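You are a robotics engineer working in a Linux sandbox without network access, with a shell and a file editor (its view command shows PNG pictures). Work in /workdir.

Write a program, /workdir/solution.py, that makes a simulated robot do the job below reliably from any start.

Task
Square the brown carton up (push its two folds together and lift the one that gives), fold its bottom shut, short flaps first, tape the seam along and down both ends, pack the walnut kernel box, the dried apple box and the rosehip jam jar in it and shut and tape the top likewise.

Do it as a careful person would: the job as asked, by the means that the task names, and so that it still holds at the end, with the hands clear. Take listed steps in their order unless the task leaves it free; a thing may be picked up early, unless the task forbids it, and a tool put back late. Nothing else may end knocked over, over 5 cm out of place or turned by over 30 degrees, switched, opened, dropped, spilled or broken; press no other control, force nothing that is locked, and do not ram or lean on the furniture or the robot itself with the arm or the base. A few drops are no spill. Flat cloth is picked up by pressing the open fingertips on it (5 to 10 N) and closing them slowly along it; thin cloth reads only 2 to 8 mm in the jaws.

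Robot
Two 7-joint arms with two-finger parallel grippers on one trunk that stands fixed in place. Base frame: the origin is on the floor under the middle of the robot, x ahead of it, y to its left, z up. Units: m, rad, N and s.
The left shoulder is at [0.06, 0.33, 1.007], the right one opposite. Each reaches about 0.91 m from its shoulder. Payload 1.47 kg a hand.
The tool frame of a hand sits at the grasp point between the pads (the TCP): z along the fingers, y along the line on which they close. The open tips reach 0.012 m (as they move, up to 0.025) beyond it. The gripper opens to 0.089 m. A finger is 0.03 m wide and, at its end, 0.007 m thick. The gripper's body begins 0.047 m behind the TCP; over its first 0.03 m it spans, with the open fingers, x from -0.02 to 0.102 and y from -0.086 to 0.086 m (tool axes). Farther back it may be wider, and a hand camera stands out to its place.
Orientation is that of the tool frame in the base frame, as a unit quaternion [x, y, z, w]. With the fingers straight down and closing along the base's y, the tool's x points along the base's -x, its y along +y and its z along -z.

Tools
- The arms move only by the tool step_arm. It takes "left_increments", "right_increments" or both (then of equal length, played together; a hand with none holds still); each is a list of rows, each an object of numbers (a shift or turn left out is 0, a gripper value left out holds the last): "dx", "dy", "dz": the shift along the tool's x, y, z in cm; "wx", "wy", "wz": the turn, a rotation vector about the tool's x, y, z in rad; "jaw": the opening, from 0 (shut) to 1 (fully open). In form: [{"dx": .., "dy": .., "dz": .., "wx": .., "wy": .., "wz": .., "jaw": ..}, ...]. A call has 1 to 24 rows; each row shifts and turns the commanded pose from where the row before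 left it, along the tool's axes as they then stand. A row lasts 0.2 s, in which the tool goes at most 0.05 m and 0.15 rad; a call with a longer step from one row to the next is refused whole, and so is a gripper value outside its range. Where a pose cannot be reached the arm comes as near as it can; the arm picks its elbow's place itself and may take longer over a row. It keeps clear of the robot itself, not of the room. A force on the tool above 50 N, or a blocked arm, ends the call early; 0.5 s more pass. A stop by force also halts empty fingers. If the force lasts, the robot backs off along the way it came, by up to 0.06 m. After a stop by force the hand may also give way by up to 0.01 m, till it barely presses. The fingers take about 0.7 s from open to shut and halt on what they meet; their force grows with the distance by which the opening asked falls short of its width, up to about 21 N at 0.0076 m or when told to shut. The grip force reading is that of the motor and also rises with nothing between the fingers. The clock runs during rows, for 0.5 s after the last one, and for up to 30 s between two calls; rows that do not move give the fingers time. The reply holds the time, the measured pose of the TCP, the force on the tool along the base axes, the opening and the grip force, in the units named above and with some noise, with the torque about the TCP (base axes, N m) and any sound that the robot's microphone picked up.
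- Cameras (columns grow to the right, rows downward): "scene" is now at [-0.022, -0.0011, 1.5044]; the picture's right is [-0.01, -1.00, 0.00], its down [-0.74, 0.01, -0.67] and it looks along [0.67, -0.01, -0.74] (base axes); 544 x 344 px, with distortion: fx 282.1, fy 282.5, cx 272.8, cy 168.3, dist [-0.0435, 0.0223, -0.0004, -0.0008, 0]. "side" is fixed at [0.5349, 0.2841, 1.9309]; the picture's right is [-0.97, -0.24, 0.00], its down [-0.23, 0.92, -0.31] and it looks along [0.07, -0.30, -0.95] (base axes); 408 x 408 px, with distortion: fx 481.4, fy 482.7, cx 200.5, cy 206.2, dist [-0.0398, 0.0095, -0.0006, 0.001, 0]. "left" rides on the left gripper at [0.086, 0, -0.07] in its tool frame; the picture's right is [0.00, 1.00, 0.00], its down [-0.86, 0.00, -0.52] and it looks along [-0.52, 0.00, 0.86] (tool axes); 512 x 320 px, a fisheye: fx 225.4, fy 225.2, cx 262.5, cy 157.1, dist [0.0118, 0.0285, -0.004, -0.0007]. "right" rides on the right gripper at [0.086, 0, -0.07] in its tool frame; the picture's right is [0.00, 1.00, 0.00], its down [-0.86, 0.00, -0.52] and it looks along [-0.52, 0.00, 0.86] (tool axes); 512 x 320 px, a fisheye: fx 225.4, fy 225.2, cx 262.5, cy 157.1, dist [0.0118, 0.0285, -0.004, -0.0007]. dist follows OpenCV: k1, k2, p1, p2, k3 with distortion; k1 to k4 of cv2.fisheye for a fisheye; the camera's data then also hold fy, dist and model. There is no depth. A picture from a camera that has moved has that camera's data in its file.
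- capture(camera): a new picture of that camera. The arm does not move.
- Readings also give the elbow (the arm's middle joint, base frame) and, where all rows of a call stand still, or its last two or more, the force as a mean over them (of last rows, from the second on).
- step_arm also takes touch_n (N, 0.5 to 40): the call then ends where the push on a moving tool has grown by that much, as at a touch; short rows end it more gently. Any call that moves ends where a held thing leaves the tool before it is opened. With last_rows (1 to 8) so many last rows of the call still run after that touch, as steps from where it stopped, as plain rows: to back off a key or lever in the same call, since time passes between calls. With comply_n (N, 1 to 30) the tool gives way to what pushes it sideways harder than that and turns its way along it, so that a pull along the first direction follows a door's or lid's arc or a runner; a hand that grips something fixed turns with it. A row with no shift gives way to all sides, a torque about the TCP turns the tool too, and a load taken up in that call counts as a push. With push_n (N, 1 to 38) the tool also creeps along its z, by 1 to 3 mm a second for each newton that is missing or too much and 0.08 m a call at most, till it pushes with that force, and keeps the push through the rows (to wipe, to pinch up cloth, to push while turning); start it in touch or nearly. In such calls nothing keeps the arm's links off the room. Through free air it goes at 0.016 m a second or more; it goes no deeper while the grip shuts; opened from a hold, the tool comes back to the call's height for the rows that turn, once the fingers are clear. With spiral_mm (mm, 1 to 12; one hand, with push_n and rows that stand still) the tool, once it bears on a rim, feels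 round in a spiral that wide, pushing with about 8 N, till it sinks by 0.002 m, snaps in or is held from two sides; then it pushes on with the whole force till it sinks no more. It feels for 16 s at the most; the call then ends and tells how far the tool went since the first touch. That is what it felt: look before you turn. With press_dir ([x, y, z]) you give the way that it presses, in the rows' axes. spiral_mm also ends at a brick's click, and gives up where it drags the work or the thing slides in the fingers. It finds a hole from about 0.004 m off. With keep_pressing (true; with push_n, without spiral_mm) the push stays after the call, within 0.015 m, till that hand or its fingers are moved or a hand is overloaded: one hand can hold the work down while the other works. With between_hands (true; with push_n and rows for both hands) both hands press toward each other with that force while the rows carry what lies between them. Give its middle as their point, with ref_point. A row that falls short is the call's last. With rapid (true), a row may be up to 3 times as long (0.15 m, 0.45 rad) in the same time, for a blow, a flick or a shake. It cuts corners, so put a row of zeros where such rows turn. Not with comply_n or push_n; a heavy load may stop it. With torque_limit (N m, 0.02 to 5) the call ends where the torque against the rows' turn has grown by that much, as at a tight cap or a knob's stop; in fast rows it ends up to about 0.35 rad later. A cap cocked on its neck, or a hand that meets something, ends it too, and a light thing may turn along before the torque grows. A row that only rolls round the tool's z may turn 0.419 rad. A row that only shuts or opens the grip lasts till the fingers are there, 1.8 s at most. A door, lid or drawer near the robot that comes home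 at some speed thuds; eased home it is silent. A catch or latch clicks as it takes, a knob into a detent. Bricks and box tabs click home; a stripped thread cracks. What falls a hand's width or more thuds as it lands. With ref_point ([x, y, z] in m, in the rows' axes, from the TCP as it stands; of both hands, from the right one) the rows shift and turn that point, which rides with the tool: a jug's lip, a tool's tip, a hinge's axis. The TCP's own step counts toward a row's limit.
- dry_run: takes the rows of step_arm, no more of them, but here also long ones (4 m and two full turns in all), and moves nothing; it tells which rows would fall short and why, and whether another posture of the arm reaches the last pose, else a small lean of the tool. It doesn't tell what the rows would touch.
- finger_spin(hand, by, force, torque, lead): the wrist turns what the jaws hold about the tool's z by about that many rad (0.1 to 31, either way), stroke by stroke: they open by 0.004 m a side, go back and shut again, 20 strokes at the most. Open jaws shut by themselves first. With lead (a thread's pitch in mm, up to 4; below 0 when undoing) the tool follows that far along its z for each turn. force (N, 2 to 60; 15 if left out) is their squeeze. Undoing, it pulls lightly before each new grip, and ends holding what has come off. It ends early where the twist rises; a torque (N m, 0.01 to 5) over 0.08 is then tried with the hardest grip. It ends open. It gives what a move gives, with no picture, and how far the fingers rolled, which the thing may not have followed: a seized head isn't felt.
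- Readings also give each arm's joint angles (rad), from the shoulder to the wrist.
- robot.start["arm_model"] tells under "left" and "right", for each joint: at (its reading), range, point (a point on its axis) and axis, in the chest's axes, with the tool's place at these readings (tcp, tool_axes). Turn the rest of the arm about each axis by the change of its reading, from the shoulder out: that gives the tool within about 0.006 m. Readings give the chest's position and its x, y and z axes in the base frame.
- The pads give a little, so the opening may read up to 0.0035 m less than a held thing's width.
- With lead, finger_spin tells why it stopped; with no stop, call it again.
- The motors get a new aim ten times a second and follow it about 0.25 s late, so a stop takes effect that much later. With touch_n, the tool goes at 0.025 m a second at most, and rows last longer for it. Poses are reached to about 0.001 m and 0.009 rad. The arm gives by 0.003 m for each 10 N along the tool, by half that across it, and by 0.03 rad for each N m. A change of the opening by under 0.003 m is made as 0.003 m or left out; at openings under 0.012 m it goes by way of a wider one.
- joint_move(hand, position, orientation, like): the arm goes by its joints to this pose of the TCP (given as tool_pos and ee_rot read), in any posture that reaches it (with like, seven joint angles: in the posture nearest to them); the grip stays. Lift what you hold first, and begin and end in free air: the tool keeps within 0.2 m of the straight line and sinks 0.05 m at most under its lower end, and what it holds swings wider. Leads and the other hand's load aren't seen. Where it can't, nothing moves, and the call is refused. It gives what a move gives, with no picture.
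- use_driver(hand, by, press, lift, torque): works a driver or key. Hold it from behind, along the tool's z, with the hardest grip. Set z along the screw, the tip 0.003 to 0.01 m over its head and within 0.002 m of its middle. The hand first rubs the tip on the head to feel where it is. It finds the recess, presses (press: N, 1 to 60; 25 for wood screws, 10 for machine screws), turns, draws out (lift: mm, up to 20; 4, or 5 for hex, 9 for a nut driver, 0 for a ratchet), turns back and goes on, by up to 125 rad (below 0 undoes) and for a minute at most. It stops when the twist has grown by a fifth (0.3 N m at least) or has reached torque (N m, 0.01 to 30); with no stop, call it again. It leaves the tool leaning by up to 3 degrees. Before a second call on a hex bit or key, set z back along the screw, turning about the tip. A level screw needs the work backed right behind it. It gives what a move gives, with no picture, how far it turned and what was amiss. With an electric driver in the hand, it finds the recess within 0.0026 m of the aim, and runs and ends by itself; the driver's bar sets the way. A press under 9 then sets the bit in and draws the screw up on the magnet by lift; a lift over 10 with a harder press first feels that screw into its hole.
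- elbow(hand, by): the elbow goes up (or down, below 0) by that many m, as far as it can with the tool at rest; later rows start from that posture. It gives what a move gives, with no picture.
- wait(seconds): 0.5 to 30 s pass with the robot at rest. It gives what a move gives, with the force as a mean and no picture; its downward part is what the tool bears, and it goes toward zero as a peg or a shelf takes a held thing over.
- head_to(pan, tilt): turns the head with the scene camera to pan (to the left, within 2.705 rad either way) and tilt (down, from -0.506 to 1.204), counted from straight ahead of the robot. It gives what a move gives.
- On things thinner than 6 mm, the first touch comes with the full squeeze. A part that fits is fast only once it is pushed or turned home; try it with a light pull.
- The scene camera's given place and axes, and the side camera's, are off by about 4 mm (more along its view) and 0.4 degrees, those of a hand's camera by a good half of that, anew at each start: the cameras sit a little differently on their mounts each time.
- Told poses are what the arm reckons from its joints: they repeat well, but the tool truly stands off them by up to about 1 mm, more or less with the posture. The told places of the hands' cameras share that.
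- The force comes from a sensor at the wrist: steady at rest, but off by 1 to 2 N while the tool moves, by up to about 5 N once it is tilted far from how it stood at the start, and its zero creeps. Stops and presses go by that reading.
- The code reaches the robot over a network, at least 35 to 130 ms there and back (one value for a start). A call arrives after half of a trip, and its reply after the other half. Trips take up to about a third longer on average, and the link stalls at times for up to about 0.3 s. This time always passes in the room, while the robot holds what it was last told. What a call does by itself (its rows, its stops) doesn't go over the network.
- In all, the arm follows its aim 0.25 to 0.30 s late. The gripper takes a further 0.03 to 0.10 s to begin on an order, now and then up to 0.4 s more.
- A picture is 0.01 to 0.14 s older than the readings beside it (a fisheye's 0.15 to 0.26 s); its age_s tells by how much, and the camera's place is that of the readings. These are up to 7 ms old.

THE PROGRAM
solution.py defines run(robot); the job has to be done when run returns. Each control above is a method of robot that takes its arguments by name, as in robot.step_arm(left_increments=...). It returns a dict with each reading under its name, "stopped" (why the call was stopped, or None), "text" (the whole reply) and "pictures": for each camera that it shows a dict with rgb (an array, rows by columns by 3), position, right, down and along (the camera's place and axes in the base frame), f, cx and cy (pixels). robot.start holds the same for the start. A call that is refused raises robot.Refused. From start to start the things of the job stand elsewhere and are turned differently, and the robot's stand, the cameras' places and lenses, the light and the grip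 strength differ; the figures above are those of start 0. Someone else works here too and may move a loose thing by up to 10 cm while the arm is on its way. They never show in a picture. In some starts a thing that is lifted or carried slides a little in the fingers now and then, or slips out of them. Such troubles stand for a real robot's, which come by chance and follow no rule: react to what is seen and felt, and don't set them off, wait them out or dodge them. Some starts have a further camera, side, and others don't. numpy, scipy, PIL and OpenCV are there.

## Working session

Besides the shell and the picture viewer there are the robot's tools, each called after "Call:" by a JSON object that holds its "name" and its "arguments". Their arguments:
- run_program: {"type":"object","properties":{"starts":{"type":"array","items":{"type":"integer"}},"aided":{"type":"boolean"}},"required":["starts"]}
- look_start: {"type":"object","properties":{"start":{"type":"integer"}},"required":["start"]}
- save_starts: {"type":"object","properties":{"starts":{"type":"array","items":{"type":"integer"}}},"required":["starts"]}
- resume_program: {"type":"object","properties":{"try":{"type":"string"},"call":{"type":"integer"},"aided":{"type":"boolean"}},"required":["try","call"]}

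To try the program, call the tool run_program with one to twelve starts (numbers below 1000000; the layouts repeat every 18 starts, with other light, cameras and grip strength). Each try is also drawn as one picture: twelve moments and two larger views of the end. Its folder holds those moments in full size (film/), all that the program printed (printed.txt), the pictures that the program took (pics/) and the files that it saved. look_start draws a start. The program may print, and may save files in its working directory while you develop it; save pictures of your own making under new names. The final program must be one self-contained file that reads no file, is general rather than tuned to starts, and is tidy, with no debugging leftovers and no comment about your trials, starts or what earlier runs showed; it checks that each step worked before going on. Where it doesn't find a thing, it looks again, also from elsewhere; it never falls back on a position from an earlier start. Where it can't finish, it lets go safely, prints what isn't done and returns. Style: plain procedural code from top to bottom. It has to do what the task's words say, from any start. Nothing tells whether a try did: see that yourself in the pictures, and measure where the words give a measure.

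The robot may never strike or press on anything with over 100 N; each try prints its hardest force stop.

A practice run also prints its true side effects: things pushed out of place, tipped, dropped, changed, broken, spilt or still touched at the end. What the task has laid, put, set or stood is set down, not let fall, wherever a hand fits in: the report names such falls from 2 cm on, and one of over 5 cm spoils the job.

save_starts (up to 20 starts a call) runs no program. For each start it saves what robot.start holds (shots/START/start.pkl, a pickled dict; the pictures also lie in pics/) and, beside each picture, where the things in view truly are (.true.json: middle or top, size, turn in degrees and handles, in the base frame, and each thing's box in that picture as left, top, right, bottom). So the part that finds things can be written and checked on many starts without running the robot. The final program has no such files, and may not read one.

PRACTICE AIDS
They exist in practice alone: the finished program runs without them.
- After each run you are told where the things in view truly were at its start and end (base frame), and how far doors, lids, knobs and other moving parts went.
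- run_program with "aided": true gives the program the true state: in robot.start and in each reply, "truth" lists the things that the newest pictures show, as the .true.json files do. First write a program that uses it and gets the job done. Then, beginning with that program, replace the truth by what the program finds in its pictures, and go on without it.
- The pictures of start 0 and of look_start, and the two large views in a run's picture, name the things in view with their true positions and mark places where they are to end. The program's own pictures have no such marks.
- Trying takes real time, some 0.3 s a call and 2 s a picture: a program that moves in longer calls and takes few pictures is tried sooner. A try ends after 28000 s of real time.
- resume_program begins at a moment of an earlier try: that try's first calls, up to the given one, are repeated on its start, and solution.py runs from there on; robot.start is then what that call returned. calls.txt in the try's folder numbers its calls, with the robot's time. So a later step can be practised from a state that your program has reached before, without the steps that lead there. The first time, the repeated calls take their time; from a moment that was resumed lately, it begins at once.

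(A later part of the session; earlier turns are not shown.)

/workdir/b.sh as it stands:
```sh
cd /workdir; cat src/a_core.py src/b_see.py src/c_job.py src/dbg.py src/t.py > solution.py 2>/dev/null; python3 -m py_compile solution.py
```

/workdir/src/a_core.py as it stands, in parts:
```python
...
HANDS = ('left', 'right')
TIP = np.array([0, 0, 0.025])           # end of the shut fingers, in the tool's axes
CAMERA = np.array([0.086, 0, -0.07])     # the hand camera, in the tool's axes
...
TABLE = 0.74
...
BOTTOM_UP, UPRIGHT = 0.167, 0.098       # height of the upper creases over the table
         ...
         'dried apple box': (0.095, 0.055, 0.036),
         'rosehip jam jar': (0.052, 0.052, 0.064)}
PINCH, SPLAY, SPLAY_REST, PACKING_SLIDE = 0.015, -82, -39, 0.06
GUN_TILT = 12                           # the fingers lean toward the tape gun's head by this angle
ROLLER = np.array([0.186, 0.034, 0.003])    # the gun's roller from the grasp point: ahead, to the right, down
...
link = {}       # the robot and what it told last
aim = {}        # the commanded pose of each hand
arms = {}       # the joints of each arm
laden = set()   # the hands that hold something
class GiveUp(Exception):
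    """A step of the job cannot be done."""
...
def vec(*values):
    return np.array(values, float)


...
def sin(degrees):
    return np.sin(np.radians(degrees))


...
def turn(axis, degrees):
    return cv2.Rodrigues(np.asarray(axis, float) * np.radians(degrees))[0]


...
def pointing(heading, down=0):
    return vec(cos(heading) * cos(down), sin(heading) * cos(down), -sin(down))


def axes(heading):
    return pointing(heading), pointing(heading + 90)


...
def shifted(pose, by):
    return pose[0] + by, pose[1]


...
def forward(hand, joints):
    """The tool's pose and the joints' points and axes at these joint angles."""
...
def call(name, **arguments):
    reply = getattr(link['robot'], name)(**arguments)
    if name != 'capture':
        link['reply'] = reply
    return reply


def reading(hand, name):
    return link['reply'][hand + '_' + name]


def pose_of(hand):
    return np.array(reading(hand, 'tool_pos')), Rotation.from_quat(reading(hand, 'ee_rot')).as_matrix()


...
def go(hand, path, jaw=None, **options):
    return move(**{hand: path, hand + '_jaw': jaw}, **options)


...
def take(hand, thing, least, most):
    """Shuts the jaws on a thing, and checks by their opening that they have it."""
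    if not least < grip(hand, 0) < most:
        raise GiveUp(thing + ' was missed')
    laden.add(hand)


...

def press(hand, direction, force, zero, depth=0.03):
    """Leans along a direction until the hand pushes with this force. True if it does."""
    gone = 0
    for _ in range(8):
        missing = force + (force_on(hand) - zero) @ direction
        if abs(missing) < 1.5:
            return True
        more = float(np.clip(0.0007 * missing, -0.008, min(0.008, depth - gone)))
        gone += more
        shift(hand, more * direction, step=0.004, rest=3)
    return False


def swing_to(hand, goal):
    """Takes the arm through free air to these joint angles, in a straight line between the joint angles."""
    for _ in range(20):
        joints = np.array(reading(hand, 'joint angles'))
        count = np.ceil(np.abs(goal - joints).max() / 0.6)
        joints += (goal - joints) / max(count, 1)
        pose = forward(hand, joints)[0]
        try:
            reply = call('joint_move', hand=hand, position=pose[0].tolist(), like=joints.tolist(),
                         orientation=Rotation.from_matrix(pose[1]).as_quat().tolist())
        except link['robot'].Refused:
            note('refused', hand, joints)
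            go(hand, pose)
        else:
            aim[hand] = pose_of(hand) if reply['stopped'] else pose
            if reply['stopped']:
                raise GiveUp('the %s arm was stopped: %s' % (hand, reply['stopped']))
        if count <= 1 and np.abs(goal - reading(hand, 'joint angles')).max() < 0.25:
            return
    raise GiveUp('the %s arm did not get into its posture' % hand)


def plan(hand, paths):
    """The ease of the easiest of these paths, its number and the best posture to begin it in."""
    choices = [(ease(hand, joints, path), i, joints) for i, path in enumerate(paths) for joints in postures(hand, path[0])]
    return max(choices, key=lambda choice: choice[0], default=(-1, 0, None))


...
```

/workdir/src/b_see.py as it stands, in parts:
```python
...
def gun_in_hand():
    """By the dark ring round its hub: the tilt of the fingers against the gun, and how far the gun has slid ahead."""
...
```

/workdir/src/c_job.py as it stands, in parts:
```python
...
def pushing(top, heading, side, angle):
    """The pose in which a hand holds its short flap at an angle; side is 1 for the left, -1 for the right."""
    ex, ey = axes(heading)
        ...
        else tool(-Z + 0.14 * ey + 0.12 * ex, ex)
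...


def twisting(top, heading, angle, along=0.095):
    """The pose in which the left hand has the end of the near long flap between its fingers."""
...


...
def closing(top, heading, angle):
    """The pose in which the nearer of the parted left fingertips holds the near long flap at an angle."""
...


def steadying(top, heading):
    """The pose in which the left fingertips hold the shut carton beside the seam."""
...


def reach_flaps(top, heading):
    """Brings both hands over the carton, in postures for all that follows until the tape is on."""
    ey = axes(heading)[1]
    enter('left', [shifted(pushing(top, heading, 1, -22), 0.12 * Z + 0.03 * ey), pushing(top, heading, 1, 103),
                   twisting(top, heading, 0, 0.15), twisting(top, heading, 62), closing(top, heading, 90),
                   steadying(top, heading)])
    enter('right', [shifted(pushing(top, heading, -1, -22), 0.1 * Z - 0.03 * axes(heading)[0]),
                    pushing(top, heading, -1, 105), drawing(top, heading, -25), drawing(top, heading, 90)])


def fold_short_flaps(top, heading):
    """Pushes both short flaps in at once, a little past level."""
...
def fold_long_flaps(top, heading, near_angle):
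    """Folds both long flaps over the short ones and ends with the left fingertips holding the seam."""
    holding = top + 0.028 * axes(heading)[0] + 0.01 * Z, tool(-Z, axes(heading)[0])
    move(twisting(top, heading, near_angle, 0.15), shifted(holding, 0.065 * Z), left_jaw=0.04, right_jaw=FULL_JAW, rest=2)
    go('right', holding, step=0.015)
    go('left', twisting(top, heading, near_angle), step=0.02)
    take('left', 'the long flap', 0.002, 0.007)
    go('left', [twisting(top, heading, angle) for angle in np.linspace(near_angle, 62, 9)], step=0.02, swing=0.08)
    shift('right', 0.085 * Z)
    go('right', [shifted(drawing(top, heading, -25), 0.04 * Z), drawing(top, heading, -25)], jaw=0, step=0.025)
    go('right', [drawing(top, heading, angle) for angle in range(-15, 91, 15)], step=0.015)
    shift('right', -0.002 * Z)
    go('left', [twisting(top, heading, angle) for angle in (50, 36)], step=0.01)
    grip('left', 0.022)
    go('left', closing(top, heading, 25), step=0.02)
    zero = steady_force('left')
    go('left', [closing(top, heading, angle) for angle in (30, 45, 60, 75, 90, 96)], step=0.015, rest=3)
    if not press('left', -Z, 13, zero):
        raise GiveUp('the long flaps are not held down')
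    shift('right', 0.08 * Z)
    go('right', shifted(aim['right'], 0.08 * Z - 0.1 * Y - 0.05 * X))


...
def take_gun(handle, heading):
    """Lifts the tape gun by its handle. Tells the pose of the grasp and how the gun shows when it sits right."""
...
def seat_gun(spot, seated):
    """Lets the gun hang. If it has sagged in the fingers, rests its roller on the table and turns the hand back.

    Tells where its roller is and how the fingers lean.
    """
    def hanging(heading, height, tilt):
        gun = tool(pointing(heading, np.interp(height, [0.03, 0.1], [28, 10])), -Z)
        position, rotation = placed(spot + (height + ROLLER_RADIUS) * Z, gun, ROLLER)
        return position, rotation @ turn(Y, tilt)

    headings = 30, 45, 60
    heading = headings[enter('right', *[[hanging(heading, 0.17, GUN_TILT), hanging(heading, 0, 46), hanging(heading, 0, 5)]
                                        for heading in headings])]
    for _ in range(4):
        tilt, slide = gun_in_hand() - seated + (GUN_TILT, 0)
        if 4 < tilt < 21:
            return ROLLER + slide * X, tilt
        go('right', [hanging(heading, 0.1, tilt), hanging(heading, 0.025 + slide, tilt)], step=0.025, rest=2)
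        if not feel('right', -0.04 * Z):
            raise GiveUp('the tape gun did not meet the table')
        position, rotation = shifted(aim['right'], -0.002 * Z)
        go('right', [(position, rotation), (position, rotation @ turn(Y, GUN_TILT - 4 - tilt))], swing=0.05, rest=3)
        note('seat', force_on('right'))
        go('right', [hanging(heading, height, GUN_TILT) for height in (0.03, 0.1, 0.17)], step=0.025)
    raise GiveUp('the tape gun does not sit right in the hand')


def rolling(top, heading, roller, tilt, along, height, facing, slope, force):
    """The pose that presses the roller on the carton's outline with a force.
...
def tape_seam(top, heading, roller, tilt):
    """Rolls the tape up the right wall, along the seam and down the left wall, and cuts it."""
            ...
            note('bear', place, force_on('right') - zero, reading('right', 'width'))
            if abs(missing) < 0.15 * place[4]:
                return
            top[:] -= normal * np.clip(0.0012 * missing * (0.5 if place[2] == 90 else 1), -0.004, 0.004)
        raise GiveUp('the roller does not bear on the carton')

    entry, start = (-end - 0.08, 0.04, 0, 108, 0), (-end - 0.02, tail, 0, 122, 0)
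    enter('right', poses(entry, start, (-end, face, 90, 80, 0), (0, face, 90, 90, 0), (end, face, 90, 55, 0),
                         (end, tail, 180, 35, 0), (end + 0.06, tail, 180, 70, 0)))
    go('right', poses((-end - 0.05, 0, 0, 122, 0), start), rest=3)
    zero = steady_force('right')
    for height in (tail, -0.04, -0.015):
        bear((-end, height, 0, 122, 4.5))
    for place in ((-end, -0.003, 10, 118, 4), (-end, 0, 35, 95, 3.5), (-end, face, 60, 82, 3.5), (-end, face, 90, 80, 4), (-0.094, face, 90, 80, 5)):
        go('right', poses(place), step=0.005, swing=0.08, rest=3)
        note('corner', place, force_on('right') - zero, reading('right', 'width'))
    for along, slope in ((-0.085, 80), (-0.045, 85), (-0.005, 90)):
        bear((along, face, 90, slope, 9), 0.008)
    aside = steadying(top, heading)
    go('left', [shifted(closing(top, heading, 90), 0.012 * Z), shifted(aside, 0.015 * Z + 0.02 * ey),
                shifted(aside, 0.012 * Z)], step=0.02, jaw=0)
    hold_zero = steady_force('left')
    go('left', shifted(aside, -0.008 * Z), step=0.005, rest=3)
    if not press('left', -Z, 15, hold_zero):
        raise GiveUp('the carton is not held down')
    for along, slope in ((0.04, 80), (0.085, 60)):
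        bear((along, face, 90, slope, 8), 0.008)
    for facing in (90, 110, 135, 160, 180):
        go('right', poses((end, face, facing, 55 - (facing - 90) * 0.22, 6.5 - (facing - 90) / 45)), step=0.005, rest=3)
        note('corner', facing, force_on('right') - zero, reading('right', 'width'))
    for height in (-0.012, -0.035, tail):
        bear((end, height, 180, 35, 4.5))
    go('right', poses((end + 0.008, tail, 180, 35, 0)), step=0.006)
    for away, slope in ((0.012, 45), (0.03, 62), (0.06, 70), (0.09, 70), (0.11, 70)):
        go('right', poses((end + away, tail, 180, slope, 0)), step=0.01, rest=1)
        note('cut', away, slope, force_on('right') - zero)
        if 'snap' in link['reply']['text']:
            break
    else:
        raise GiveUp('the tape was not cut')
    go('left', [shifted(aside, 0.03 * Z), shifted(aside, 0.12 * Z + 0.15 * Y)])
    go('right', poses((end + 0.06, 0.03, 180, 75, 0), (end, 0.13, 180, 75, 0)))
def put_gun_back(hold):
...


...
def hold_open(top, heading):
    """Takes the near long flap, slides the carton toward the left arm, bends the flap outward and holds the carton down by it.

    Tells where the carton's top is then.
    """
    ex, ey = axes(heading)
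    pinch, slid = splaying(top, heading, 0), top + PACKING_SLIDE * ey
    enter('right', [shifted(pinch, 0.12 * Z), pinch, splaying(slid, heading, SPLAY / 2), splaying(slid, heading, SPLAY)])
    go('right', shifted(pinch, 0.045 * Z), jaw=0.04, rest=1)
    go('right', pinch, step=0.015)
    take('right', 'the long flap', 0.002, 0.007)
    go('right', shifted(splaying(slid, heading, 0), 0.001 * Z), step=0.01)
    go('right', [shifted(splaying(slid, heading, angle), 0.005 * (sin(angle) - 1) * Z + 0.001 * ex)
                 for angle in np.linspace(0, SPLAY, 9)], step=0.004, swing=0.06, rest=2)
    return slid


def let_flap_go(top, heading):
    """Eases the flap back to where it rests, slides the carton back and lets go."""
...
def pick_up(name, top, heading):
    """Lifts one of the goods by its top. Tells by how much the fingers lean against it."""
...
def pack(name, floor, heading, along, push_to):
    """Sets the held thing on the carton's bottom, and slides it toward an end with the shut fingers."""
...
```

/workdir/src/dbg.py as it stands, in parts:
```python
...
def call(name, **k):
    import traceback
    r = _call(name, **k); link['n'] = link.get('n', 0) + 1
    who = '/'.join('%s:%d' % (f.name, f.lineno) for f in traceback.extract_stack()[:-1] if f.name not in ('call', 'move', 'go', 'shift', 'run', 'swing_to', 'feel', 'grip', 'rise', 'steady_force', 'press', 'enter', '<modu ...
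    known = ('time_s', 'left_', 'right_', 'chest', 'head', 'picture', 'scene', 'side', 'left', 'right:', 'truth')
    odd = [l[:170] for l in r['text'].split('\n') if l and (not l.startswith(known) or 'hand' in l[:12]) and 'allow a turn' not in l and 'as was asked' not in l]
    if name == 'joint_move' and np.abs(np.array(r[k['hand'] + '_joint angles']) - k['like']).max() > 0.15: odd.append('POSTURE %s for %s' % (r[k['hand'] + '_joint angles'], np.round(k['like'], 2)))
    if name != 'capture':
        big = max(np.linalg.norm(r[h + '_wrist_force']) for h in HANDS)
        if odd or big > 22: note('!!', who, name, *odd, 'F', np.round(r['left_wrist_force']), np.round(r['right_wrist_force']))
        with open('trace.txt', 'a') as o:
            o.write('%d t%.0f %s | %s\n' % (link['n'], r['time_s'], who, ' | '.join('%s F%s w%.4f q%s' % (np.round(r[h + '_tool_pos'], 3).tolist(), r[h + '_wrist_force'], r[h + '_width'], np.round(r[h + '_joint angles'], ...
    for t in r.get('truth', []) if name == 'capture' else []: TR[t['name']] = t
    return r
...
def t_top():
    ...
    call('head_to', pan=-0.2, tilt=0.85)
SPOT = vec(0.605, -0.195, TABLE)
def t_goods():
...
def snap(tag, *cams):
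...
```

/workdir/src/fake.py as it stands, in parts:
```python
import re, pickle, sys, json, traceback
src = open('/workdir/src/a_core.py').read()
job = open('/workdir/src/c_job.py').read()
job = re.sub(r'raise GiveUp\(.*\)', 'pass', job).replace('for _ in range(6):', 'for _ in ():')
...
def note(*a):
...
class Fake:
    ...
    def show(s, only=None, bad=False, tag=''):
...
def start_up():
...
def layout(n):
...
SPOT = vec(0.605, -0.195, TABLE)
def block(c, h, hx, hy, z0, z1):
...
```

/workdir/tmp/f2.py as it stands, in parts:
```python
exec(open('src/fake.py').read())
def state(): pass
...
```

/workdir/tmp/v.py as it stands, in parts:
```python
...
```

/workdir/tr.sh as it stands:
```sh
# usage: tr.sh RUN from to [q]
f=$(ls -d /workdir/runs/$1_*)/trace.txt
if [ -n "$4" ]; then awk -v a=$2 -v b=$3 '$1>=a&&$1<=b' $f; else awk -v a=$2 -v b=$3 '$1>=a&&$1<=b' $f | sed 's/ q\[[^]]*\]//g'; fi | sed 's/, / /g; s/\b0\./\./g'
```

```bash
cd /workdir; sed -n 656p solution.py; sh tr.sh 055 77 83 | cut -c1-120; sh tr.sh 055 89 99 q | cut -c1-210; python3 tmp/v.py 055 250 3 film:9,10,11 left:all
```

```text
    move(*[[shifted(path[0], 0.05 * Z)] + path for path in both(-22)], left_jaw=0, right_jaw=0)
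77 t459 pack:937 | [.531 -.136 .997] F[.5 -.5 -2.1] w0.0512 | [.521 -.296 .843] F[-.5 -1.2 17.7] w0.0040
78 t461 pack:938 | [.557 -.159 .888] F[.2 -.5 -2.3] w0.0512 | [.521 -.296 .843] F[-.6 -1.3 17.8] w0.0040
79 t466 pack:940 | [.556 -.159 .821] F[.3 -.3 -2.1] w0.0512 | [.522 -.294 .845] F[-.5 .4 3.0] w0.0036
80 t467 pack:940 | [.557 -.159 .822] F[.3 -.4 -1.7] w0.0512 | [.52 -.296 .843] F[-1.0 -.7 18.3] w0.0040
81 t469 pack:943 | [.556 -.159 .822] F[.5 -.2 -.2] w0.0616 | [.521 -.295 .843] F[.1 .1 18.1] w0.0040
82 t471 pack:944 | [.557 -.159 .857] F[.5 -.6 -.4] w0.0616 | [.521 -.295 .843] F[.4 .3 17.8] w0.0040
83 t473 pack:953 | [.53 -.136 .997] F[.3 -.6 -.3] w0.0616 | [.521 -.295 .843] F[.4 .4 17.8] w0.0040
89 t485 let_flap_go:889 | [.53 -.137 .997] F[.2 -.2 -.3] w0.0616 q[.6 .7 .3 1.0 -.2 1.4 -1.4] | [.552 -.347 1.079] F[-.5 .5 -.2] w0.0300 q[-.7 -.2 .4 2.1 .8 1.1 .1]
91 t487 reach_flaps:644 | [.532 -.212 .912] F[-1.0 .2 .1] w0.0616 q[.4 .8 .5 1.3 -.1 .8 -1.4] | [.552 -.347 1.079] F[-.4 .3 -.1] w0.0300 q[-.7 -.2 .4 2.1 .8 1.1 .1]
92 t489 reach_flaps:644 | [.515 -.253 .887] F[-2.5 3.7 6.6] w0.0624 q[.3 .8 .7 1.6 -.1 .3 -1.3] | [.552 -.347 1.079] F[-.6 .4 -.3] w0.0300 q[-.7 -.2 .4 2.1 .8 1.1 .1]
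93 t490 reach_flaps:644 | [.499 -.25 .904] F[-2.4 1.0 .7] w0.0616 q[.1 .9 .9 1.9 .0 -.3 -1.2] | [.552 -.347 1.079] F[-.5 .2 -.3] w0.0300 q[-.7 -.2 .4 2.1 .8 1.1 .1]
94 t492 reach_flaps:644 | [.486 -.188 .948] F[-2.1 1.3 -2.2] w0.0616 q[-.0 1.0 1.1 2.2 .1 -.8 -1.1] | [.552 -.347 1.079] F[-.4 .3 -.2] w0.0300 q[-.7 -.2 .4 2.1 .8 1.1 .1]
95 t493 reach_flaps:644 | [.462 -.074 1.004] F[-.8 1.0 -3.3] w0.0616 q[-.2 1.0 1.3 2.4 .2 -1.4 -1.0] | [.552 -.347 1.079] F[-.4 .2 -.3] w0.0300 q[-.7 -.2 .4 2.1 .8 1.1 .1]
96 t495 reach_flaps:647 | [.463 -.074 1.004] F[-.3 1.1 -3.6] w0.0616 q[-.2 1.0 1.3 2.4 .2 -1.4 -1.0] | [.582 -.288 1.045] F[-.7 .1 -.3] w0.0300 q[-.6 .1 .6 1.8 .4 1.2 -.2]
97 t496 reach_flaps:647 | [.463 -.074 1.004] F[-.8 1.5 -3.6] w0.0616 q[-.2 1.0 1.3 2.4 .2 -1.4 -1.0] | [.624 -.269 1.024] F[-.9 .0 -.1] w0.0300 q[-.6 .4 .8 1.4 -.0 1.4 -.4]
98 t497 reach_flaps:647 | [.463 -.074 1.004] F[-1.0 1.2 -3.6] w0.0616 q[-.2 1.0 1.3 2.4 .2 -1.4 -1.0] | [.683 -.302 1.008] F[-1.0 -.1 -.1] w0.0300 q[-.6 .8 1.0 1.1 -.4 1.5 -.6]
99 t499 fold_short_flaps:656 | [.482 -.099 .922] F[-1.2 2.5 .8] w0.0000 q[-.0 1.2 1.1 2.3 -.1 -1.5 -1.0] | [.702 -.279 .91] F[-1.1 .3 -.1] w0.0000 q[-.5 .9 .9 1.2 -.5 1.3 -.6]
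```

View /workdir/tmp/a.png

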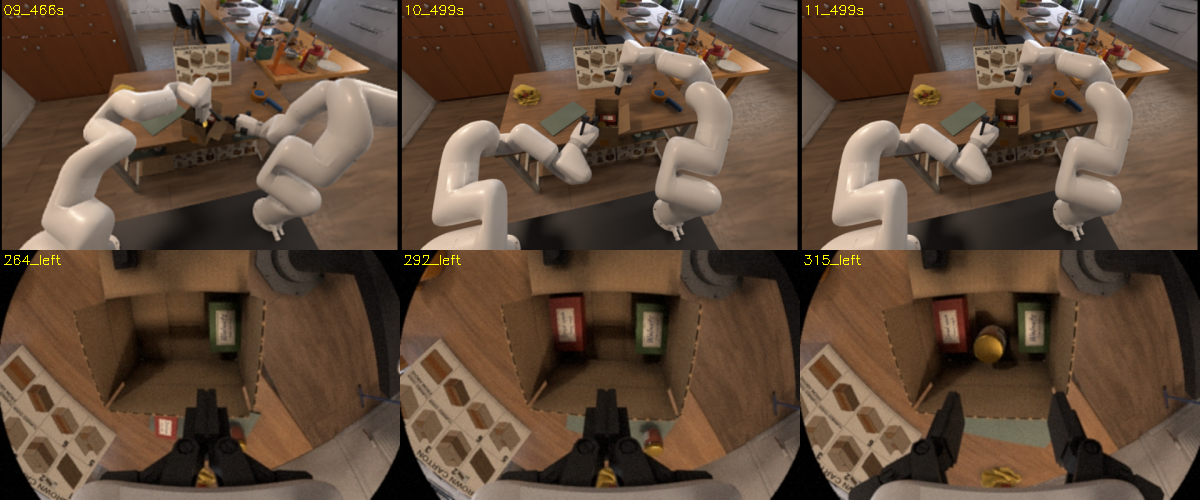

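```bash
cd /workdir
python3 - <<'E'
s=open('/workdir/src/a_core.py').read()
a=s.index('def swing_to'); b=s.index('def plan(')
s=s[:a]+'''def lowest(hand, joints):
    """The height of the lowest part of the hand, or of the tape gun in it."""
    position, rotation = forward(hand, joints)[0]
    spots = [2 * TIP, 1.2 * CAMERA, vec(0, 0.08, -0.06), vec(0, -0.08, -0.06)]
    if hand == 'right' and hand in laden:
        spots += [turn(Y, -tilt) @ (1.1 * ROLLER) for tilt in (GUN_TILT, 45)]
    return position[2] + min(rotation[2] @ spot for spot in spots)


def swing_to(hand, goal):
    """Takes the arm through free air to these joint angles. Where the hand would dip on the way, the shoulder lifts it."""
    for _ in range(3):
        start = np.array(reading(hand, 'joint angles'))

        def way(part, lift):
            return start + (goal - start) * part - lift * sin(180 * part) * np.eye(7)[1]

        floor = min(lowest(hand, start), lowest(hand, goal), 0.96) - 0.01
        lift = max(np.arange(0, 1.1, 0.1), key=lambda lift: min(
            [floor] + [lowest(hand, way(part, lift)) for part in np.linspace(0.1, 0.9, 9)]))
        count = int(max(np.abs(goal - start).max(), 4 * lift) / 0.6) + 1
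        for joints in (way((i + 1) / count, lift) for i in range(count)):
            pose = forward(hand, joints)[0]
            try:
                reply = call('joint_move', hand=hand, position=pose[0].tolist(), like=joints.tolist(),
                             orientation=Rotation.from_matrix(pose[1]).as_quat().tolist())
            except link['robot'].Refused:
                note('refused', hand, joints)
                go(hand, pose)
                continue
            aim[hand] = pose
            if reply['stopped']:
                aim.update({hand: pose_of(hand) for hand in HANDS})
                raise GiveUp('the %s arm was stopped: %s' % (hand, reply['stopped']))
        if np.abs(goal - reading(hand, 'joint angles')).max() < 0.25:
            return
    raise GiveUp('the %s arm did not get into its posture' % hand)


'''+s[b:]
open('/workdir/src/a_core.py','w').write(s)
s=open('/workdir/src/c_job.py').read()
s=s.replace("0.005 * (sin(angle) - 1) * Z","0.004 * (sin(angle) - 1) * Z")
open('/workdir/src/c_job.py','w').write(s)
s=open('/workdir/src/fake.py').read()
s=s.replace("def press(","def take(hand,*a): laden.add(hand); link['robot'].w[hand]=a[1]+0.003\ndef gun_in_hand(): return vec(12,0)\ndef state(): pass\ndef press(")
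open('/workdir/src/fake.py','w').write(s)
E
cat > tmp/f3.py <<'E'
exec(open('src/fake.py').read())
n=8; R=Fake(n); start_up(); fold,h,gun,goods,things=layout(n); R.carton=block(SPOT,50,0.075,0.1,0.74,0.91)
top=SPOT+UPRIGHT*Z
t=hold_open(top,50); floor=t*(1,1,0)+.746*Z; k='rosehip jam jar'; c,y=goods[k]; pick_up(k,c+.032*Z,y); pack(k,floor,50,0,None); let_flap_go(top,50); R.log=[]
reach_flaps(top,50); fold_short_flaps(top,50); fold_long_flaps(top,50,-39); R.carton=block(SPOT,50,0.075,0.1,0.74,0.84)
hold,seated=take_gun(*gun); R.gun=True; roller,tilt=seat_gun(vec(.66,-.52,TABLE),seated)
tape_seam(top,50,roller,tilt); put_gun_back(hold); R.show(bad=True)
E
python3 tmp/f3.py | cut -c1-150
```

```text
  enter right 0 0.21 [-0.4  0.3  0.6  1.6 -0.2  1.3  0.9]
  enter left 0 0.13 [-0.2  1.1  1.3  2.4  0.2 -1.4 -1.1]
  enter right 0 0.11 [-0.9  1.2  1.2  1.2  0.4  0.8  1.9]
 fold_long_fl:193 l 0.4 1.3 0.9 2.0 0.0 -1.6 -1.5 el 0.31 0.17 1.06 phi 53  lim=0.062(j6)
 fold_long_fl:195 l 0.5 1.3 0.9 1.8 0.0 -1.4 -1.5 el 0.30 0.17 1.05 phi 52  lim=0.112(j6)
 tape_seam:293 r -0.9 1.2 1.2 1.2 0.4 0.8 1.9 el 0.27 -0.52 1.11 phi 60  swing=0.009
 tape_seam:314 r -0.6 1.1 1.4 2.9 0.1 -1.5 1.1 el 0.30 -0.44 1.14 phi 61  lim=0.196(j6) gap=0.014
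 tape_seam:318 r -0.4 1.2 1.1 2.8 -0.2 -1.6 1.1 el 0.34 -0.40 1.08 phi 69  lim=0.031(j6) trunk=0.129
 tape_seam:320 r -0.6 1.2 1.2 2.8 -0.1 -1.5 1.2 el 0.32 -0.44 1.10 phi 68  lim=0.086(j6)
 put_gun_back:331 r -1.0 0.7 0.7 1.1 -0.3 1.4 -0.7 el 0.21 -0.49 1.21 phi 25  swing=-0.032
```

```bash
cd /workdir; sed -n '266,271p' runs/055_start8/calls.txt | tr '\n' ';'; cat > src/t.py <<'E'
@guarded
def run(robot):
    top, h = t_top(); top[2] = TABLE + UPRIGHT
    reach_flaps(top, h)
    fold_short_flaps(top, h)
    top, h = t_top(); top[2] = TABLE + UPRIGHT
    fold_long_flaps(top, h, SPLAY_REST)
    top, h = t_top(); top[2] = TABLE + UPRIGHT
    hold, seated = take_gun(vec(0.686, -0.667, 0.772) + 0.009 * pointing(18), 18)
    roller, tilt = seat_gun(vec(0.66, -0.52, TABLE), seated)
    tape_seam(top, h, roller, tilt)
    put_gun_back(hold)
    snap('taped', 'scene')
E
sed -i "s/ and 'allow a turn' not in l/ and 'heard: rip' not in l and 'allow a turn' not in l/" src/dbg.py; sh b.sh
```

```text
266 481.9 s step_arm;267 483.1 s step_arm;268 484.6 s step_arm;269 484.7 s capture;270 487.1 s joint_move;271 488.6 s joint_move;
```

Call:
{"name": "resume_program", "arguments": {"try": "055_start8", "call": 268, "aided": true}}

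```text
start 8: the program ran to its end; ended at 577 s after 56 calls; force stops 0; side effects: parcel back top is still touched; parcel front top is still touched; parcel gun is still touched; picture: runs/056_start8/film.png
truly, at the start (base frame, m): brown carton middle [0.632, -0.267, 0.742], turned -62.0 degrees; walnut kernel box middle [0.71, 0.066, 0.769], turned 35.0 degrees; brown carton inside top [0.594, -0.286, 0.813], turned -62.0 degrees; dried apple box middle [0.765, -0.012, 0.767], turned 40.0 degrees; rosehip jam jar middle [0.658, 0.142, 0.781], turned 45.0 degrees; brown carton left bottom flap middle [0.547, -0.277, 0.748], turned to 0.0 degrees (shut 90.0, open 0.0); brown carton front bottom flap middle [0.557, -0.306, 0.742], turned to 0.0 degrees (shut 90.0, open 0.0); brown carton back bottom flap middle [0.622, -0.43, 0.751], turned to 0.0 degrees (shut 90.0, open 0.0); brown carton left wall middle [0.618, -0.24, 0.748], turned to 2.0 degrees (shut 90.0, open 0.0); brown carton back wall middle [0.697, -0.391, 0.751], turned to 178.0 degrees (shut 90.0, open 0.0); brown carton left top flap middle [0.688, -0.203, 0.748], turned to 0.0 degrees (shut 90.0, open 0.0); brown carton front top flap middle [0.706, -0.228, 0.742], turned to 0.0 degrees (shut 90.0, open 0.0); brown carton back top flap middle [0.771, -0.352, 0.751], turned to 0.0 degrees (shut 90.0, open 0.0); blue tape gun middle [0.731, -0.63, 0.769], turned 18.0 degrees
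truly, at the end (base frame, m): brown carton middle [0.652, -0.148, 0.79], turned -43.0 degrees; walnut kernel box middle [0.545, -0.159, 0.767], turned -131.0 degrees; brown carton inside top [0.603, -0.201, 0.748], turned -43.0 degrees; dried apple box middle [0.65, -0.26, 0.765], turned -132.0 degrees; rosehip jam jar middle [0.622, -0.187, 0.775], turned -122.0 degrees; brown carton left top flap middle [0.558, -0.156, 0.834], turned to 90.0 degrees (shut 90.0, open 0.0); brown carton left wall middle [0.531, -0.133, 0.79], turned to 87.8 degrees (shut 90.0, open 0.0); blue tape gun middle [0.715, -0.536, 1.058], turned -135.0 degrees; brown carton front top flap middle [0.628, -0.174, 0.838], turned to 90.3 degrees (shut 90.0, open 0.0); brown carton back top flap middle [0.583, -0.23, 0.838], turned to 90.3 degrees (shut 90.0, open 0.0); brown carton left bottom flap middle [0.558, -0.156, 0.746], turned to 89.6 degrees (shut 90.0, open 0.0); brown carton back wall middle [0.558, -0.257, 0.79], turned to 92.2 degrees (shut 90.0, open 0.0); brown carton front bottom flap middle [0.628, -0.174, 0.742], turned to 89.7 degrees (shut 90.0, open 0.0); brown carton back bottom flap middle [0.582, -0.231, 0.742], turned to 89.8 degrees (shut 90.0, open 0.0); brown carton right top flap middle [0.653, -0.248, 0.834], turned to 90.0 degrees (shut 90.0, open 0.0); brown carton right bottom flap middle [0.653, -0.248, 0.746], turned to 89.6 degrees (shut 90.0, open 0.0)
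truly, parts that move: brown carton left bottom flap turns from 90 (shut) to 0 (open) degrees: 0 at the start, 0 to 89.8 on the way, 89.6 at the end; brown carton front bottom flap turns from 90 (shut) to 0 (open) degrees: 0 at the start, 0 to 90.1 on the way, 89.7 at the end; brown carton back bottom flap turns from 90 (shut) to 0 (open) degrees: 0 at the start, 0 to 90.1 on the way, 89.8 at the end; brown carton left wall turns from 90 (shut) to 0 (open) degrees: 2 at the start, 2 to 87.8 on the way, 87.8 at the end; brown carton back wall turns from 90 (shut) to 0 (open) degrees: 178 at the start, 92.2 to 178 on the way, 92.2 at the end; brown carton left top flap turns from 90 (shut) to 0 (open) degrees: 0 at the start, 0 to 102.6 on the way, 90 at the end; brown carton front top flap turns from 90 (shut) to 0 (open) degrees: 0 at the start, -0.2 to 90.3 on the way, 90.3 at the end; brown carton back top flap turns from 90 (shut) to 0 (open) degrees: 0 at the start, -83.7 to 90.3 on the way, 90.3 at the end
#1  th 87.8 [0.647 -0.135 0.790] yaw -40.0 tilt 89 bb=89 bt=-40 fb=90 lb=90 rb=90
#1 enter left 0 0.122 [-0.208 1.085 1.4 2.4 0.158 -1.4 -1.072]
#14  th 87.8 [0.651 -0.140 0.790] yaw -40.0 tilt 89 bb=89 bt=-40 fb=90 lb=90 lt=52 rb=90 rt=50
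#33  th 87.8 [0.652 -0.148 0.790] yaw -43.0 tilt 90 bb=90 bt=90 fb=90 ft=90 lb=90 lt=90 rb=90 rt=90
#40 in hand 13.5 -0.0037 0.0015 28.2
#48 in hand 39.0 0.0090 0.0018 22.9
#52 seat [-0.500 0.200 0.0000]
#55 in hand 18.2 -0.0025 0.0025 26.1
#55 enter right 0 0.0071 [-0.973 1.128 1.235 1.240 0.278 0.755 2.0]
#55 GIVEUP the right hand cannot reach its work
#56 end th 87.8 [0.652 -0.148 0.790] yaw -43.0 tilt 90 bb=90 bt=90 fb=90 ft=90 lb=90 lt=90 rb=90 rt=90
```

```bash
cd /workdir; cat > tmp/f4.py <<'E'
exec(open('src/fake.py').read())
R=Fake(8)
print(arms['right']['limits'].T)
def tape(top,h,tilt,far=35,tail=-.062):
    end,face=.102,.002
    P=[(-end - 0.08, 0.04, 0, 108, 0), (-end - 0.02, tail, 0, 122, 0), (-end, face, 90, 80, 0), (0, face, 90, 90, 0), (end, face, 90, 55, 0),(end, tail, 180, far, 0), (end + 0.06, tail, 180, 70, 0)]
    return plan('right',[[rolling(top,h,ROLLER,tilt,*p) for p in P]])[0]
def left(top,heading):
    ey=axes(heading)[1]
    return plan('left',[[shifted(pushing(top, heading, 1, -22), 0.12 * Z + 0.03 * ey), pushing(top, heading, 1, 103),twisting(top, heading, -39, 0.15), twisting(top, heading, 62), closing(top, heading, 90),steadying(top, heading)]])[0]
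for sp in ((.605,-.195),(.625,-.195),(.62,-.215),(.64,-.21)):
  for h in (42,47,52,57):
    top=vec(*sp,TABLE+UPRIGHT)
    print(sp,h,'right',['%.2f'%tape(top,h,t) for t in (4,12,21)],'far45 %.2f'%tape(top,h,12,45),'left %.2f'%left(top,h))
E
python3 tmp/f4.py
```

```text
[[-3.054 -2.025 -3.054 -0.052 -3.054 -1.658 -3.054]
 [ 3.054  2.059  3.054  3.159  3.054  3.107  3.054]]
(0.605, -0.195) 42 right ['-0.07', '-0.02', '-0.02'] far45 0.12 left 0.12
(0.605, -0.195) 47 right ['0.11', '0.04', '0.05'] far45 0.20 left 0.12
(0.605, -0.195) 52 right ['0.28', '0.17', '0.05'] far45 0.24 left 0.10
(0.605, -0.195) 57 right ['0.29', '0.27', '-1.00'] far45 0.34 left 0.10
(0.625, -0.195) 42 right ['-0.01', '0.05', '0.11'] far45 0.19 left 0.11
(0.625, -0.195) 47 right ['0.14', '0.12', '0.10'] far45 0.21 left 0.15
(0.625, -0.195) 52 right ['0.21', '0.24', '0.11'] far45 0.28 left 0.13
(0.625, -0.195) 57 right ['0.26', '-1.00', '-1.00'] far45 -1.00 left 0.13
(0.62, -0.215) 42 right ['0.02', '0.04', '0.08'] far45 0.20 left 0.12
(0.62, -0.215) 47 right ['0.21', '0.13', '0.07'] far45 0.20 left 0.16
(0.62, -0.215) 52 right ['0.28', '0.23', '0.09'] far45 0.35 left 0.15
(0.62, -0.215) 57 right ['0.23', '-1.00', '-1.00'] far45 -1.00 left 0.14
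(0.64, -0.21) 42 right ['0.06', '0.11', '0.13'] far45 0.22 left 0.11
(0.64, -0.21) 47 right ['0.20', '0.20', '0.13'] far45 0.21 left 0.15
(0.64, -0.21) 52 right ['0.26', '0.16', '-1.00'] far45 0.16 left 0.19
(0.64, -0.21) 57 right ['-1.00', '-1.00', '-1.00'] far45 -1.00 left 0.17
```

```bash
cd /workdir; sed -i 's/far=35/far=41/; s/0, 122, 0/0, 114, 0/; s/0.04, 0, 108, 0/0.04, 0, 104, 0/; s/for t in (4,12,21)/for t in (4,11,17)/; s/,.far45 %.2f.%tape(top,h,12,45)//; s/for sp in .*:/for sp in ((.605,-.195),(.615,-.21),(.63,-.21)):/; s/(42,47,52,57)/(43,47,51,55,59)/' tmp/f4.py; python3 tmp/f4.py
```

```text
[[-3.054 -2.025 -3.054 -0.052 -3.054 -1.658 -3.054]
 [ 3.054  2.059  3.054  3.159  3.054  3.107  3.054]]
(0.605, -0.195) 43 right ['0.03', '0.08', '0.11'] left 0.13
(0.605, -0.195) 47 right ['0.20', '0.16', '0.12'] left 0.12
(0.605, -0.195) 51 right ['0.36', '0.21', '0.17'] left 0.11
(0.605, -0.195) 55 right ['0.34', '0.33', '0.20'] left 0.10
(0.605, -0.195) 59 right ['0.32', '0.31', '0.29'] left 0.10
(0.615, -0.21) 43 right ['0.10', '0.14', '0.13'] left 0.13
(0.615, -0.21) 47 right ['0.28', '0.21', '0.16'] left 0.16
(0.615, -0.21) 51 right ['0.37', '0.25', '0.24'] left 0.14
(0.615, -0.21) 55 right ['0.35', '0.34', '0.24'] left 0.13
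(0.615, -0.21) 59 right ['0.34', '0.20', '-1.00'] left 0.14
(0.63, -0.21) 43 right ['0.12', '0.19', '0.17'] left 0.12
(0.63, -0.21) 47 right ['0.24', '0.20', '0.20'] left 0.15
(0.63, -0.21) 51 right ['0.31', '0.28', '0.23'] left 0.17
(0.63, -0.21) 55 right ['0.38', '0.32', '0.11'] left 0.15
(0.63, -0.21) 59 right ['0.08', '-1.00', '-1.00'] left 0.14
```

```bash
cd /workdir; python3 - <<'E'
s=open('/workdir/src/c_job.py').read()
s=s.replace("(-end - 0.08, 0.04, 0, 108, 0), (-end - 0.02, tail, 0, 122, 0)","(-end - 0.08, 0.04, 0, 104, 0), (-end - 0.02, tail, 0, 114, 0)").replace("(-end - 0.05, 0, 0, 122, 0)","(-end - 0.05, 0, 0, 114, 0)").replace("0, 122, 4.5","0, 114, 4.5").replace("10, 118, 4)","10, 112, 4)")
s=s.replace("(end, tail, 180, 35, 0)","(end, tail, 180, 41, 0)").replace("55 - (facing - 90) * 0.22","55 - (facing - 90) * 0.155").replace("180, 35, 4.5","180, 41, 4.5").replace("tail, 180, 35, 0","tail, 180, 41, 0").replace("(0.012, 45), (0.03","(0.014, 48), (0.03")
s=s.replace("if 4 < tilt < 21:","if 3 < tilt < 17:").replace("turn(Y, GUN_TILT - 4 - tilt)","turn(Y, 2 - tilt)").replace("hanging(heading, 0, 5)]","hanging(heading, 0, 2)]")
s=s.replace("twisting(top, heading, 0, 0.15)","twisting(top, heading, 0, 0.138)").replace("near_angle, 0.15)","near_angle, 0.138)")
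open('/workdir/src/c_job.py','w').write(s)
E
sed -i 's/SPOT = vec(0.605, -0.195, TABLE)/SPOT = vec(0.61, -0.2, TABLE)/' src/dbg.py src/fake.py; sed -i 's/-39, 0.06$/-39, 0.065/' src/a_core.py; sh b.sh
```

```text
(no output)
```

Call:
{"name": "resume_program", "arguments": {"try": "055_start8", "call": 268, "aided": true}}

```text
start 8: the program ran to its end; ended at 562 s after 47 calls; force stops 0; side effects: parcel gun on the floor; parcel back top is still touched; parcel front top is still touched; picture: runs/057_start8/film.png
truly, at the start (base frame, m): brown carton middle [0.632, -0.267, 0.742], turned -62.0 degrees; walnut kernel box middle [0.71, 0.066, 0.769], turned 35.0 degrees; brown carton inside top [0.594, -0.286, 0.813], turned -62.0 degrees; dried apple box middle [0.765, -0.012, 0.767], turned 40.0 degrees; rosehip jam jar middle [0.658, 0.142, 0.781], turned 45.0 degrees; brown carton left bottom flap middle [0.547, -0.277, 0.748], turned to 0.0 degrees (shut 90.0, open 0.0); brown carton front bottom flap middle [0.557, -0.306, 0.742], turned to 0.0 degrees (shut 90.0, open 0.0); brown carton back bottom flap middle [0.622, -0.43, 0.751], turned to 0.0 degrees (shut 90.0, open 0.0); brown carton left wall middle [0.618, -0.24, 0.748], turned to 2.0 degrees (shut 90.0, open 0.0); brown carton back wall middle [0.697, -0.391, 0.751], turned to 178.0 degrees (shut 90.0, open 0.0); brown carton left top flap middle [0.688, -0.203, 0.748], turned to 0.0 degrees (shut 90.0, open 0.0); brown carton front top flap middle [0.706, -0.228, 0.742], turned to 0.0 degrees (shut 90.0, open 0.0); brown carton back top flap middle [0.771, -0.352, 0.751], turned to 0.0 degrees (shut 90.0, open 0.0); blue tape gun middle [0.731, -0.63,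 0.769], turned 18.0 degrees
truly, at the end (base frame, m): brown carton middle [0.651, -0.147, 0.79], turned -43.0 degrees; walnut kernel box middle [0.544, -0.158, 0.768], turned -131.0 degrees; brown carton inside top [0.602, -0.2, 0.748], turned -43.0 degrees; dried apple box middle [0.649, -0.259, 0.766], turned -132.0 degrees; rosehip jam jar middle [0.621, -0.186, 0.775], turned -122.0 degrees; brown carton left top flap middle [0.557, -0.155, 0.835], turned to 89.6 degrees (shut 90.0, open 0.0); brown carton left wall middle [0.53, -0.132, 0.79], turned to 87.8 degrees (shut 90.0, open 0.0); brown carton front top flap middle [0.627, -0.173, 0.84], turned to 86.6 degrees (shut 90.0, open 0.0); brown carton back top flap middle [0.582, -0.229, 0.841], turned to 86.7 degrees (shut 90.0, open 0.0); brown carton left bottom flap middle [0.556, -0.155, 0.746], turned to 89.6 degrees (shut 90.0, open 0.0); brown carton back wall middle [0.557, -0.256, 0.791], turned to 92.2 degrees (shut 90.0, open 0.0); brown carton front bottom flap middle [0.627, -0.173, 0.742], turned to 89.6 degrees (shut 90.0, open 0.0); brown carton back bottom flap middle [0.581, -0.23, 0.742], turned to 89.6 degrees (shut 90.0, open 0.0); brown carton right top flap middle [0.652, -0.247, 0.835], turned to 89.6 degrees (shut 90.0, open 0.0); brown carton right bottom flap middle [0.652, -0.247, 0.746], turned to 89.6 degrees (shut 90.0, open 0.0); brown carton right wall middle [0.679, -0.27, 0.79], turned to 87.8 degrees (shut 90.0, open 0.0)
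truly, parts that move: brown carton left bottom flap turns from 90 (shut) to 0 (open) degrees: 0 at the start, 0 to 89.6 on the way, 89.6 at the end; brown carton front bottom flap turns from 90 (shut) to 0 (open) degrees: 0 at the start, 0 to 89.6 on the way, 89.6 at the end; brown carton back bottom flap turns from 90 (shut) to 0 (open) degrees: 0 at the start, 0 to 89.6 on the way, 89.6 at the end; brown carton left wall turns from 90 (shut) to 0 (open) degrees: 2 at the start, 2 to 87.9 on the way, 87.8 at the end; brown carton back wall turns from 90 (shut) to 0 (open) degrees: 178 at the start, 92.1 to 178 on the way, 92.2 at the end; brown carton left top flap turns from 90 (shut) to 0 (open) degrees: 0 at the start, 0 to 103.7 on the way, 89.6 at the end; brown carton front top flap turns from 90 (shut) to 0 (open) degrees: 0 at the start, -0.1 to 90.3 on the way, 86.6 at the end; brown carton back top flap turns from 90 (shut) to 0 (open) degrees: 0 at the start, -40.1 to 90.3 on the way, 86.7 at the end
#1  th 87.8 [0.647 -0.135 0.790] yaw -40.0 tilt 89 bb=89 bt=-40 fb=90 lb=90 rb=90
#1 enter left 0 0.146 [-0.103 0.813 1.152 2.5 0.184 -1.4 -0.763]
#14  th 87.8 [0.651 -0.140 0.790] yaw -40.0 tilt 89 bb=89 bt=-40 fb=90 lb=90 lt=53 rb=90 rt=51
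#33  th 87.9 [0.651 -0.147 0.790] yaw -43.0 tilt 90 bb=90 bt=90 fb=90 ft=90 lb=90 lt=90 rb=90 rt=90
#40 in hand 13.2 -0.0030 0.0018 27.2
#46 !! seat_gun:731 joint_move heard: thud, thud stopped (right hand): the held thing left the tool; the commanded pose is now the measured one POSTURE [-1.285, 0.679, 1.056, 1.433, 0.538, 0.96, 1.421] for [-1.36  0.75  1.17  1.48  0.54  0.91  1.61] F [-4.0 4.0 3.0] [0.0000 1.000 -1.000]
#46 GIVEUP the right arm was stopped: stopped (right hand): the held thing left the tool; the commanded pose is now the measured one
#47 end th 87.8 [0.651 -0.147 0.790] yaw -43.0 tilt 90 bb=90 bt=87 fb=90 ft=87 lb=90 lt=90 rb=90 rt=90
```

```bash
cd /workdir; sh tr.sh 057 33 46 q | cut -d'|' -f1,3 | cut -c1-150; echo; sh tr.sh 056 38 48 q | cut -d'|' -f1,3 | cut -c1-150;  python3 tmp/v.py 057 250 3 film:9,10,11
```

```text
34 t542 take_gun:711 | [.647 -.478 1.022] F[-1.1 .2 .0] w0.0000 q[-.8 .5 .6 1.3 -.1 1.4 -.7]
35 t543 take_gun:711 | [.644 -.664 1.032] F[-1.2 .2 -.2] w0.0000 q[-.7 .7 .3 1.0 -.0 1.4 -.8]
36 t545 take_gun:712 | [.695 -.665 .854] F[-1.0 .4 .3] w0.0452 q[-.7 .9 .2 1.1 -.0 1.0 -.8]
37 t547 take_gun:713 | [.695 -.665 .772] F[-1.0 .2 .1] w0.0452 q[-.7 1.0 .2 1.1 -.0 .9 -.8]
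38 t549 take_gun:714/take:301 | [.694 -.664 .772] F[-1.7 -.1 .2] w0.0220 q[-.7 1.0 .2 1.1 -.0 .9 -.8]
39 t550 take_gun:715/gun_in_hand:473/look:415 | [.694 -.664 .772] F[-1.7 -.2 .0] w0.0220 q[-.7 1.0 .2 1.1 -.0 .9 -.8]
41 t554 take_gun:716 | [.645 -.665 1.032] F[-1.2 .4 -4.2] w0.0220 q[-.7 .7 .2 1.0 .0 1.4 -.8]
42 t556 seat_gun:731 | [.662 -.629 1.086] F[-.9 .4 -4.4] w0.0220 q[-.8 .6 .4 1.1 .1 1.3 -.4]
43 t557 seat_gun:731 | [.677 -.591 1.121] F[-.7 .5 -4.1] w0.0220 q[-.9 .5 .6 1.2 .2 1.2 .1]
44 t559 seat_gun:731 | [.69 -.559 1.126] F[-.7 .7 -4.4] w0.0220 q[-1.1 .5 .8 1.3 .4 1.1 .6]
45 t560 seat_gun:731 | [.701 -.536 1.112] F[-.3 .5 -4.3] w0.0220 q[-1.2 .6 .9 1.4 .5 1.0 1.1]
46 t561 seat_gun:731 | [.705 -.526 1.107] F[.1 .9 -1.0] w0.0000 q[-1.3 .7 1.1 1.4 .5 1.0 1.4]

38 t549 take_gun:714/take:301 | [.695 -.664 .772] F[-1.5 .7 1.6] w0.0220 q[-.7 1.0 .2 1.1 -.0 .9 -.8]
39 t550 take_gun:715/gun_in_hand:473/look:415 | [.695 -.664 .772] F[-2.4 1.2 2.8] w0.0220 q[-.7 1.0 .2 1.1 -.0 .9 -.8]
41 t554 take_gun:716 | [.644 -.664 1.031] F[-1.2 .3 -4.1] w0.0220 q[-.7 .7 .2 1.0 .0 1.4 -.8]
42 t556 seat_gun:731 | [.661 -.63 1.084] F[-1.0 .7 -4.3] w0.0220 q[-.8 .6 .4 1.1 .1 1.3 -.4]
43 t557 seat_gun:731 | [.676 -.591 1.121] F[-.7 .5 -4.2] w0.0220 q[-.9 .5 .6 1.2 .2 1.2 .1]
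44 t558 seat_gun:731 | [.689 -.558 1.124] F[-.6 .5 -4.4] w0.0220 q[-1.1 .5 .7 1.3 .4 1.1 .6]
45 t560 seat_gun:731 | [.701 -.536 1.111] F[-.4 .6 -4.2] w0.0220 q[-1.2 .6 .9 1.4 .5 1.0 1.1]
46 t561 seat_gun:731 | [.704 -.524 1.105] F[-.3 .3 -4.5] w0.0220 q[-1.3 .7 1.1 1.5 .6 .9 1.6]
47 t562 seat_gun:734/gun_in_hand:473/look:415 | [.704 -.523 1.106] F[-.3 .5 -4.3] w0.0220 q[-1.3 .7 1.1 1.5 .6 .9 1.6]
```

View /workdir/tmp/a.png

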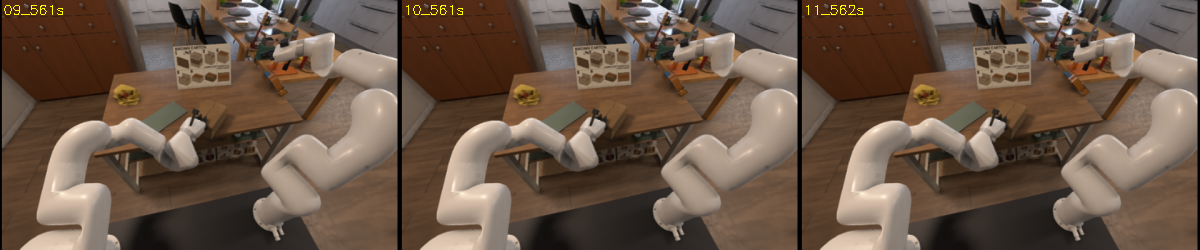

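```bash
cd /workdir; sed -n '305,314p' runs/057_start8/calls.txt | tr '\n' ';'; cat > src/t.py <<'E'
@guarded
def run(robot):
    laden.add('right')
    global call
    c0 = call
    def report():
        T = snap('g', 'right'); g = T.get('blue tape gun'); p, R = pose_of('right')
        gun_in_hand()
        if g: note('  truth in tool', R.T @ (np.array(g['centre']) - p), 'tilt', g['tilt'], 'grip', reading('right', 'grip_force'), 'tq', R.T @ np.array(reading('right', 'wrist_torque')))
    def c1(name, **k):
        r = c0(name, **k)
        if name == 'joint_move': report()
        return r
    call = c1
    report()
    roller, tilt = seat_gun(vec(0.66, -0.52, TABLE), vec(13.2, -0.003))
    for i in range(3):
        c0('wait', seconds=10); report()
E
sh b.sh
```

```text
305 547.3 s step_arm;306 549.3 s step_arm;307 550.3 s step_arm;308 550.4 s capture;309 554.4 s step_arm;310 556.1 s joint_move;311 557.4 s joint_move;312 558.8 s joint_move;313 560.1 s joint_move;314 561.4 s joint_move;
```

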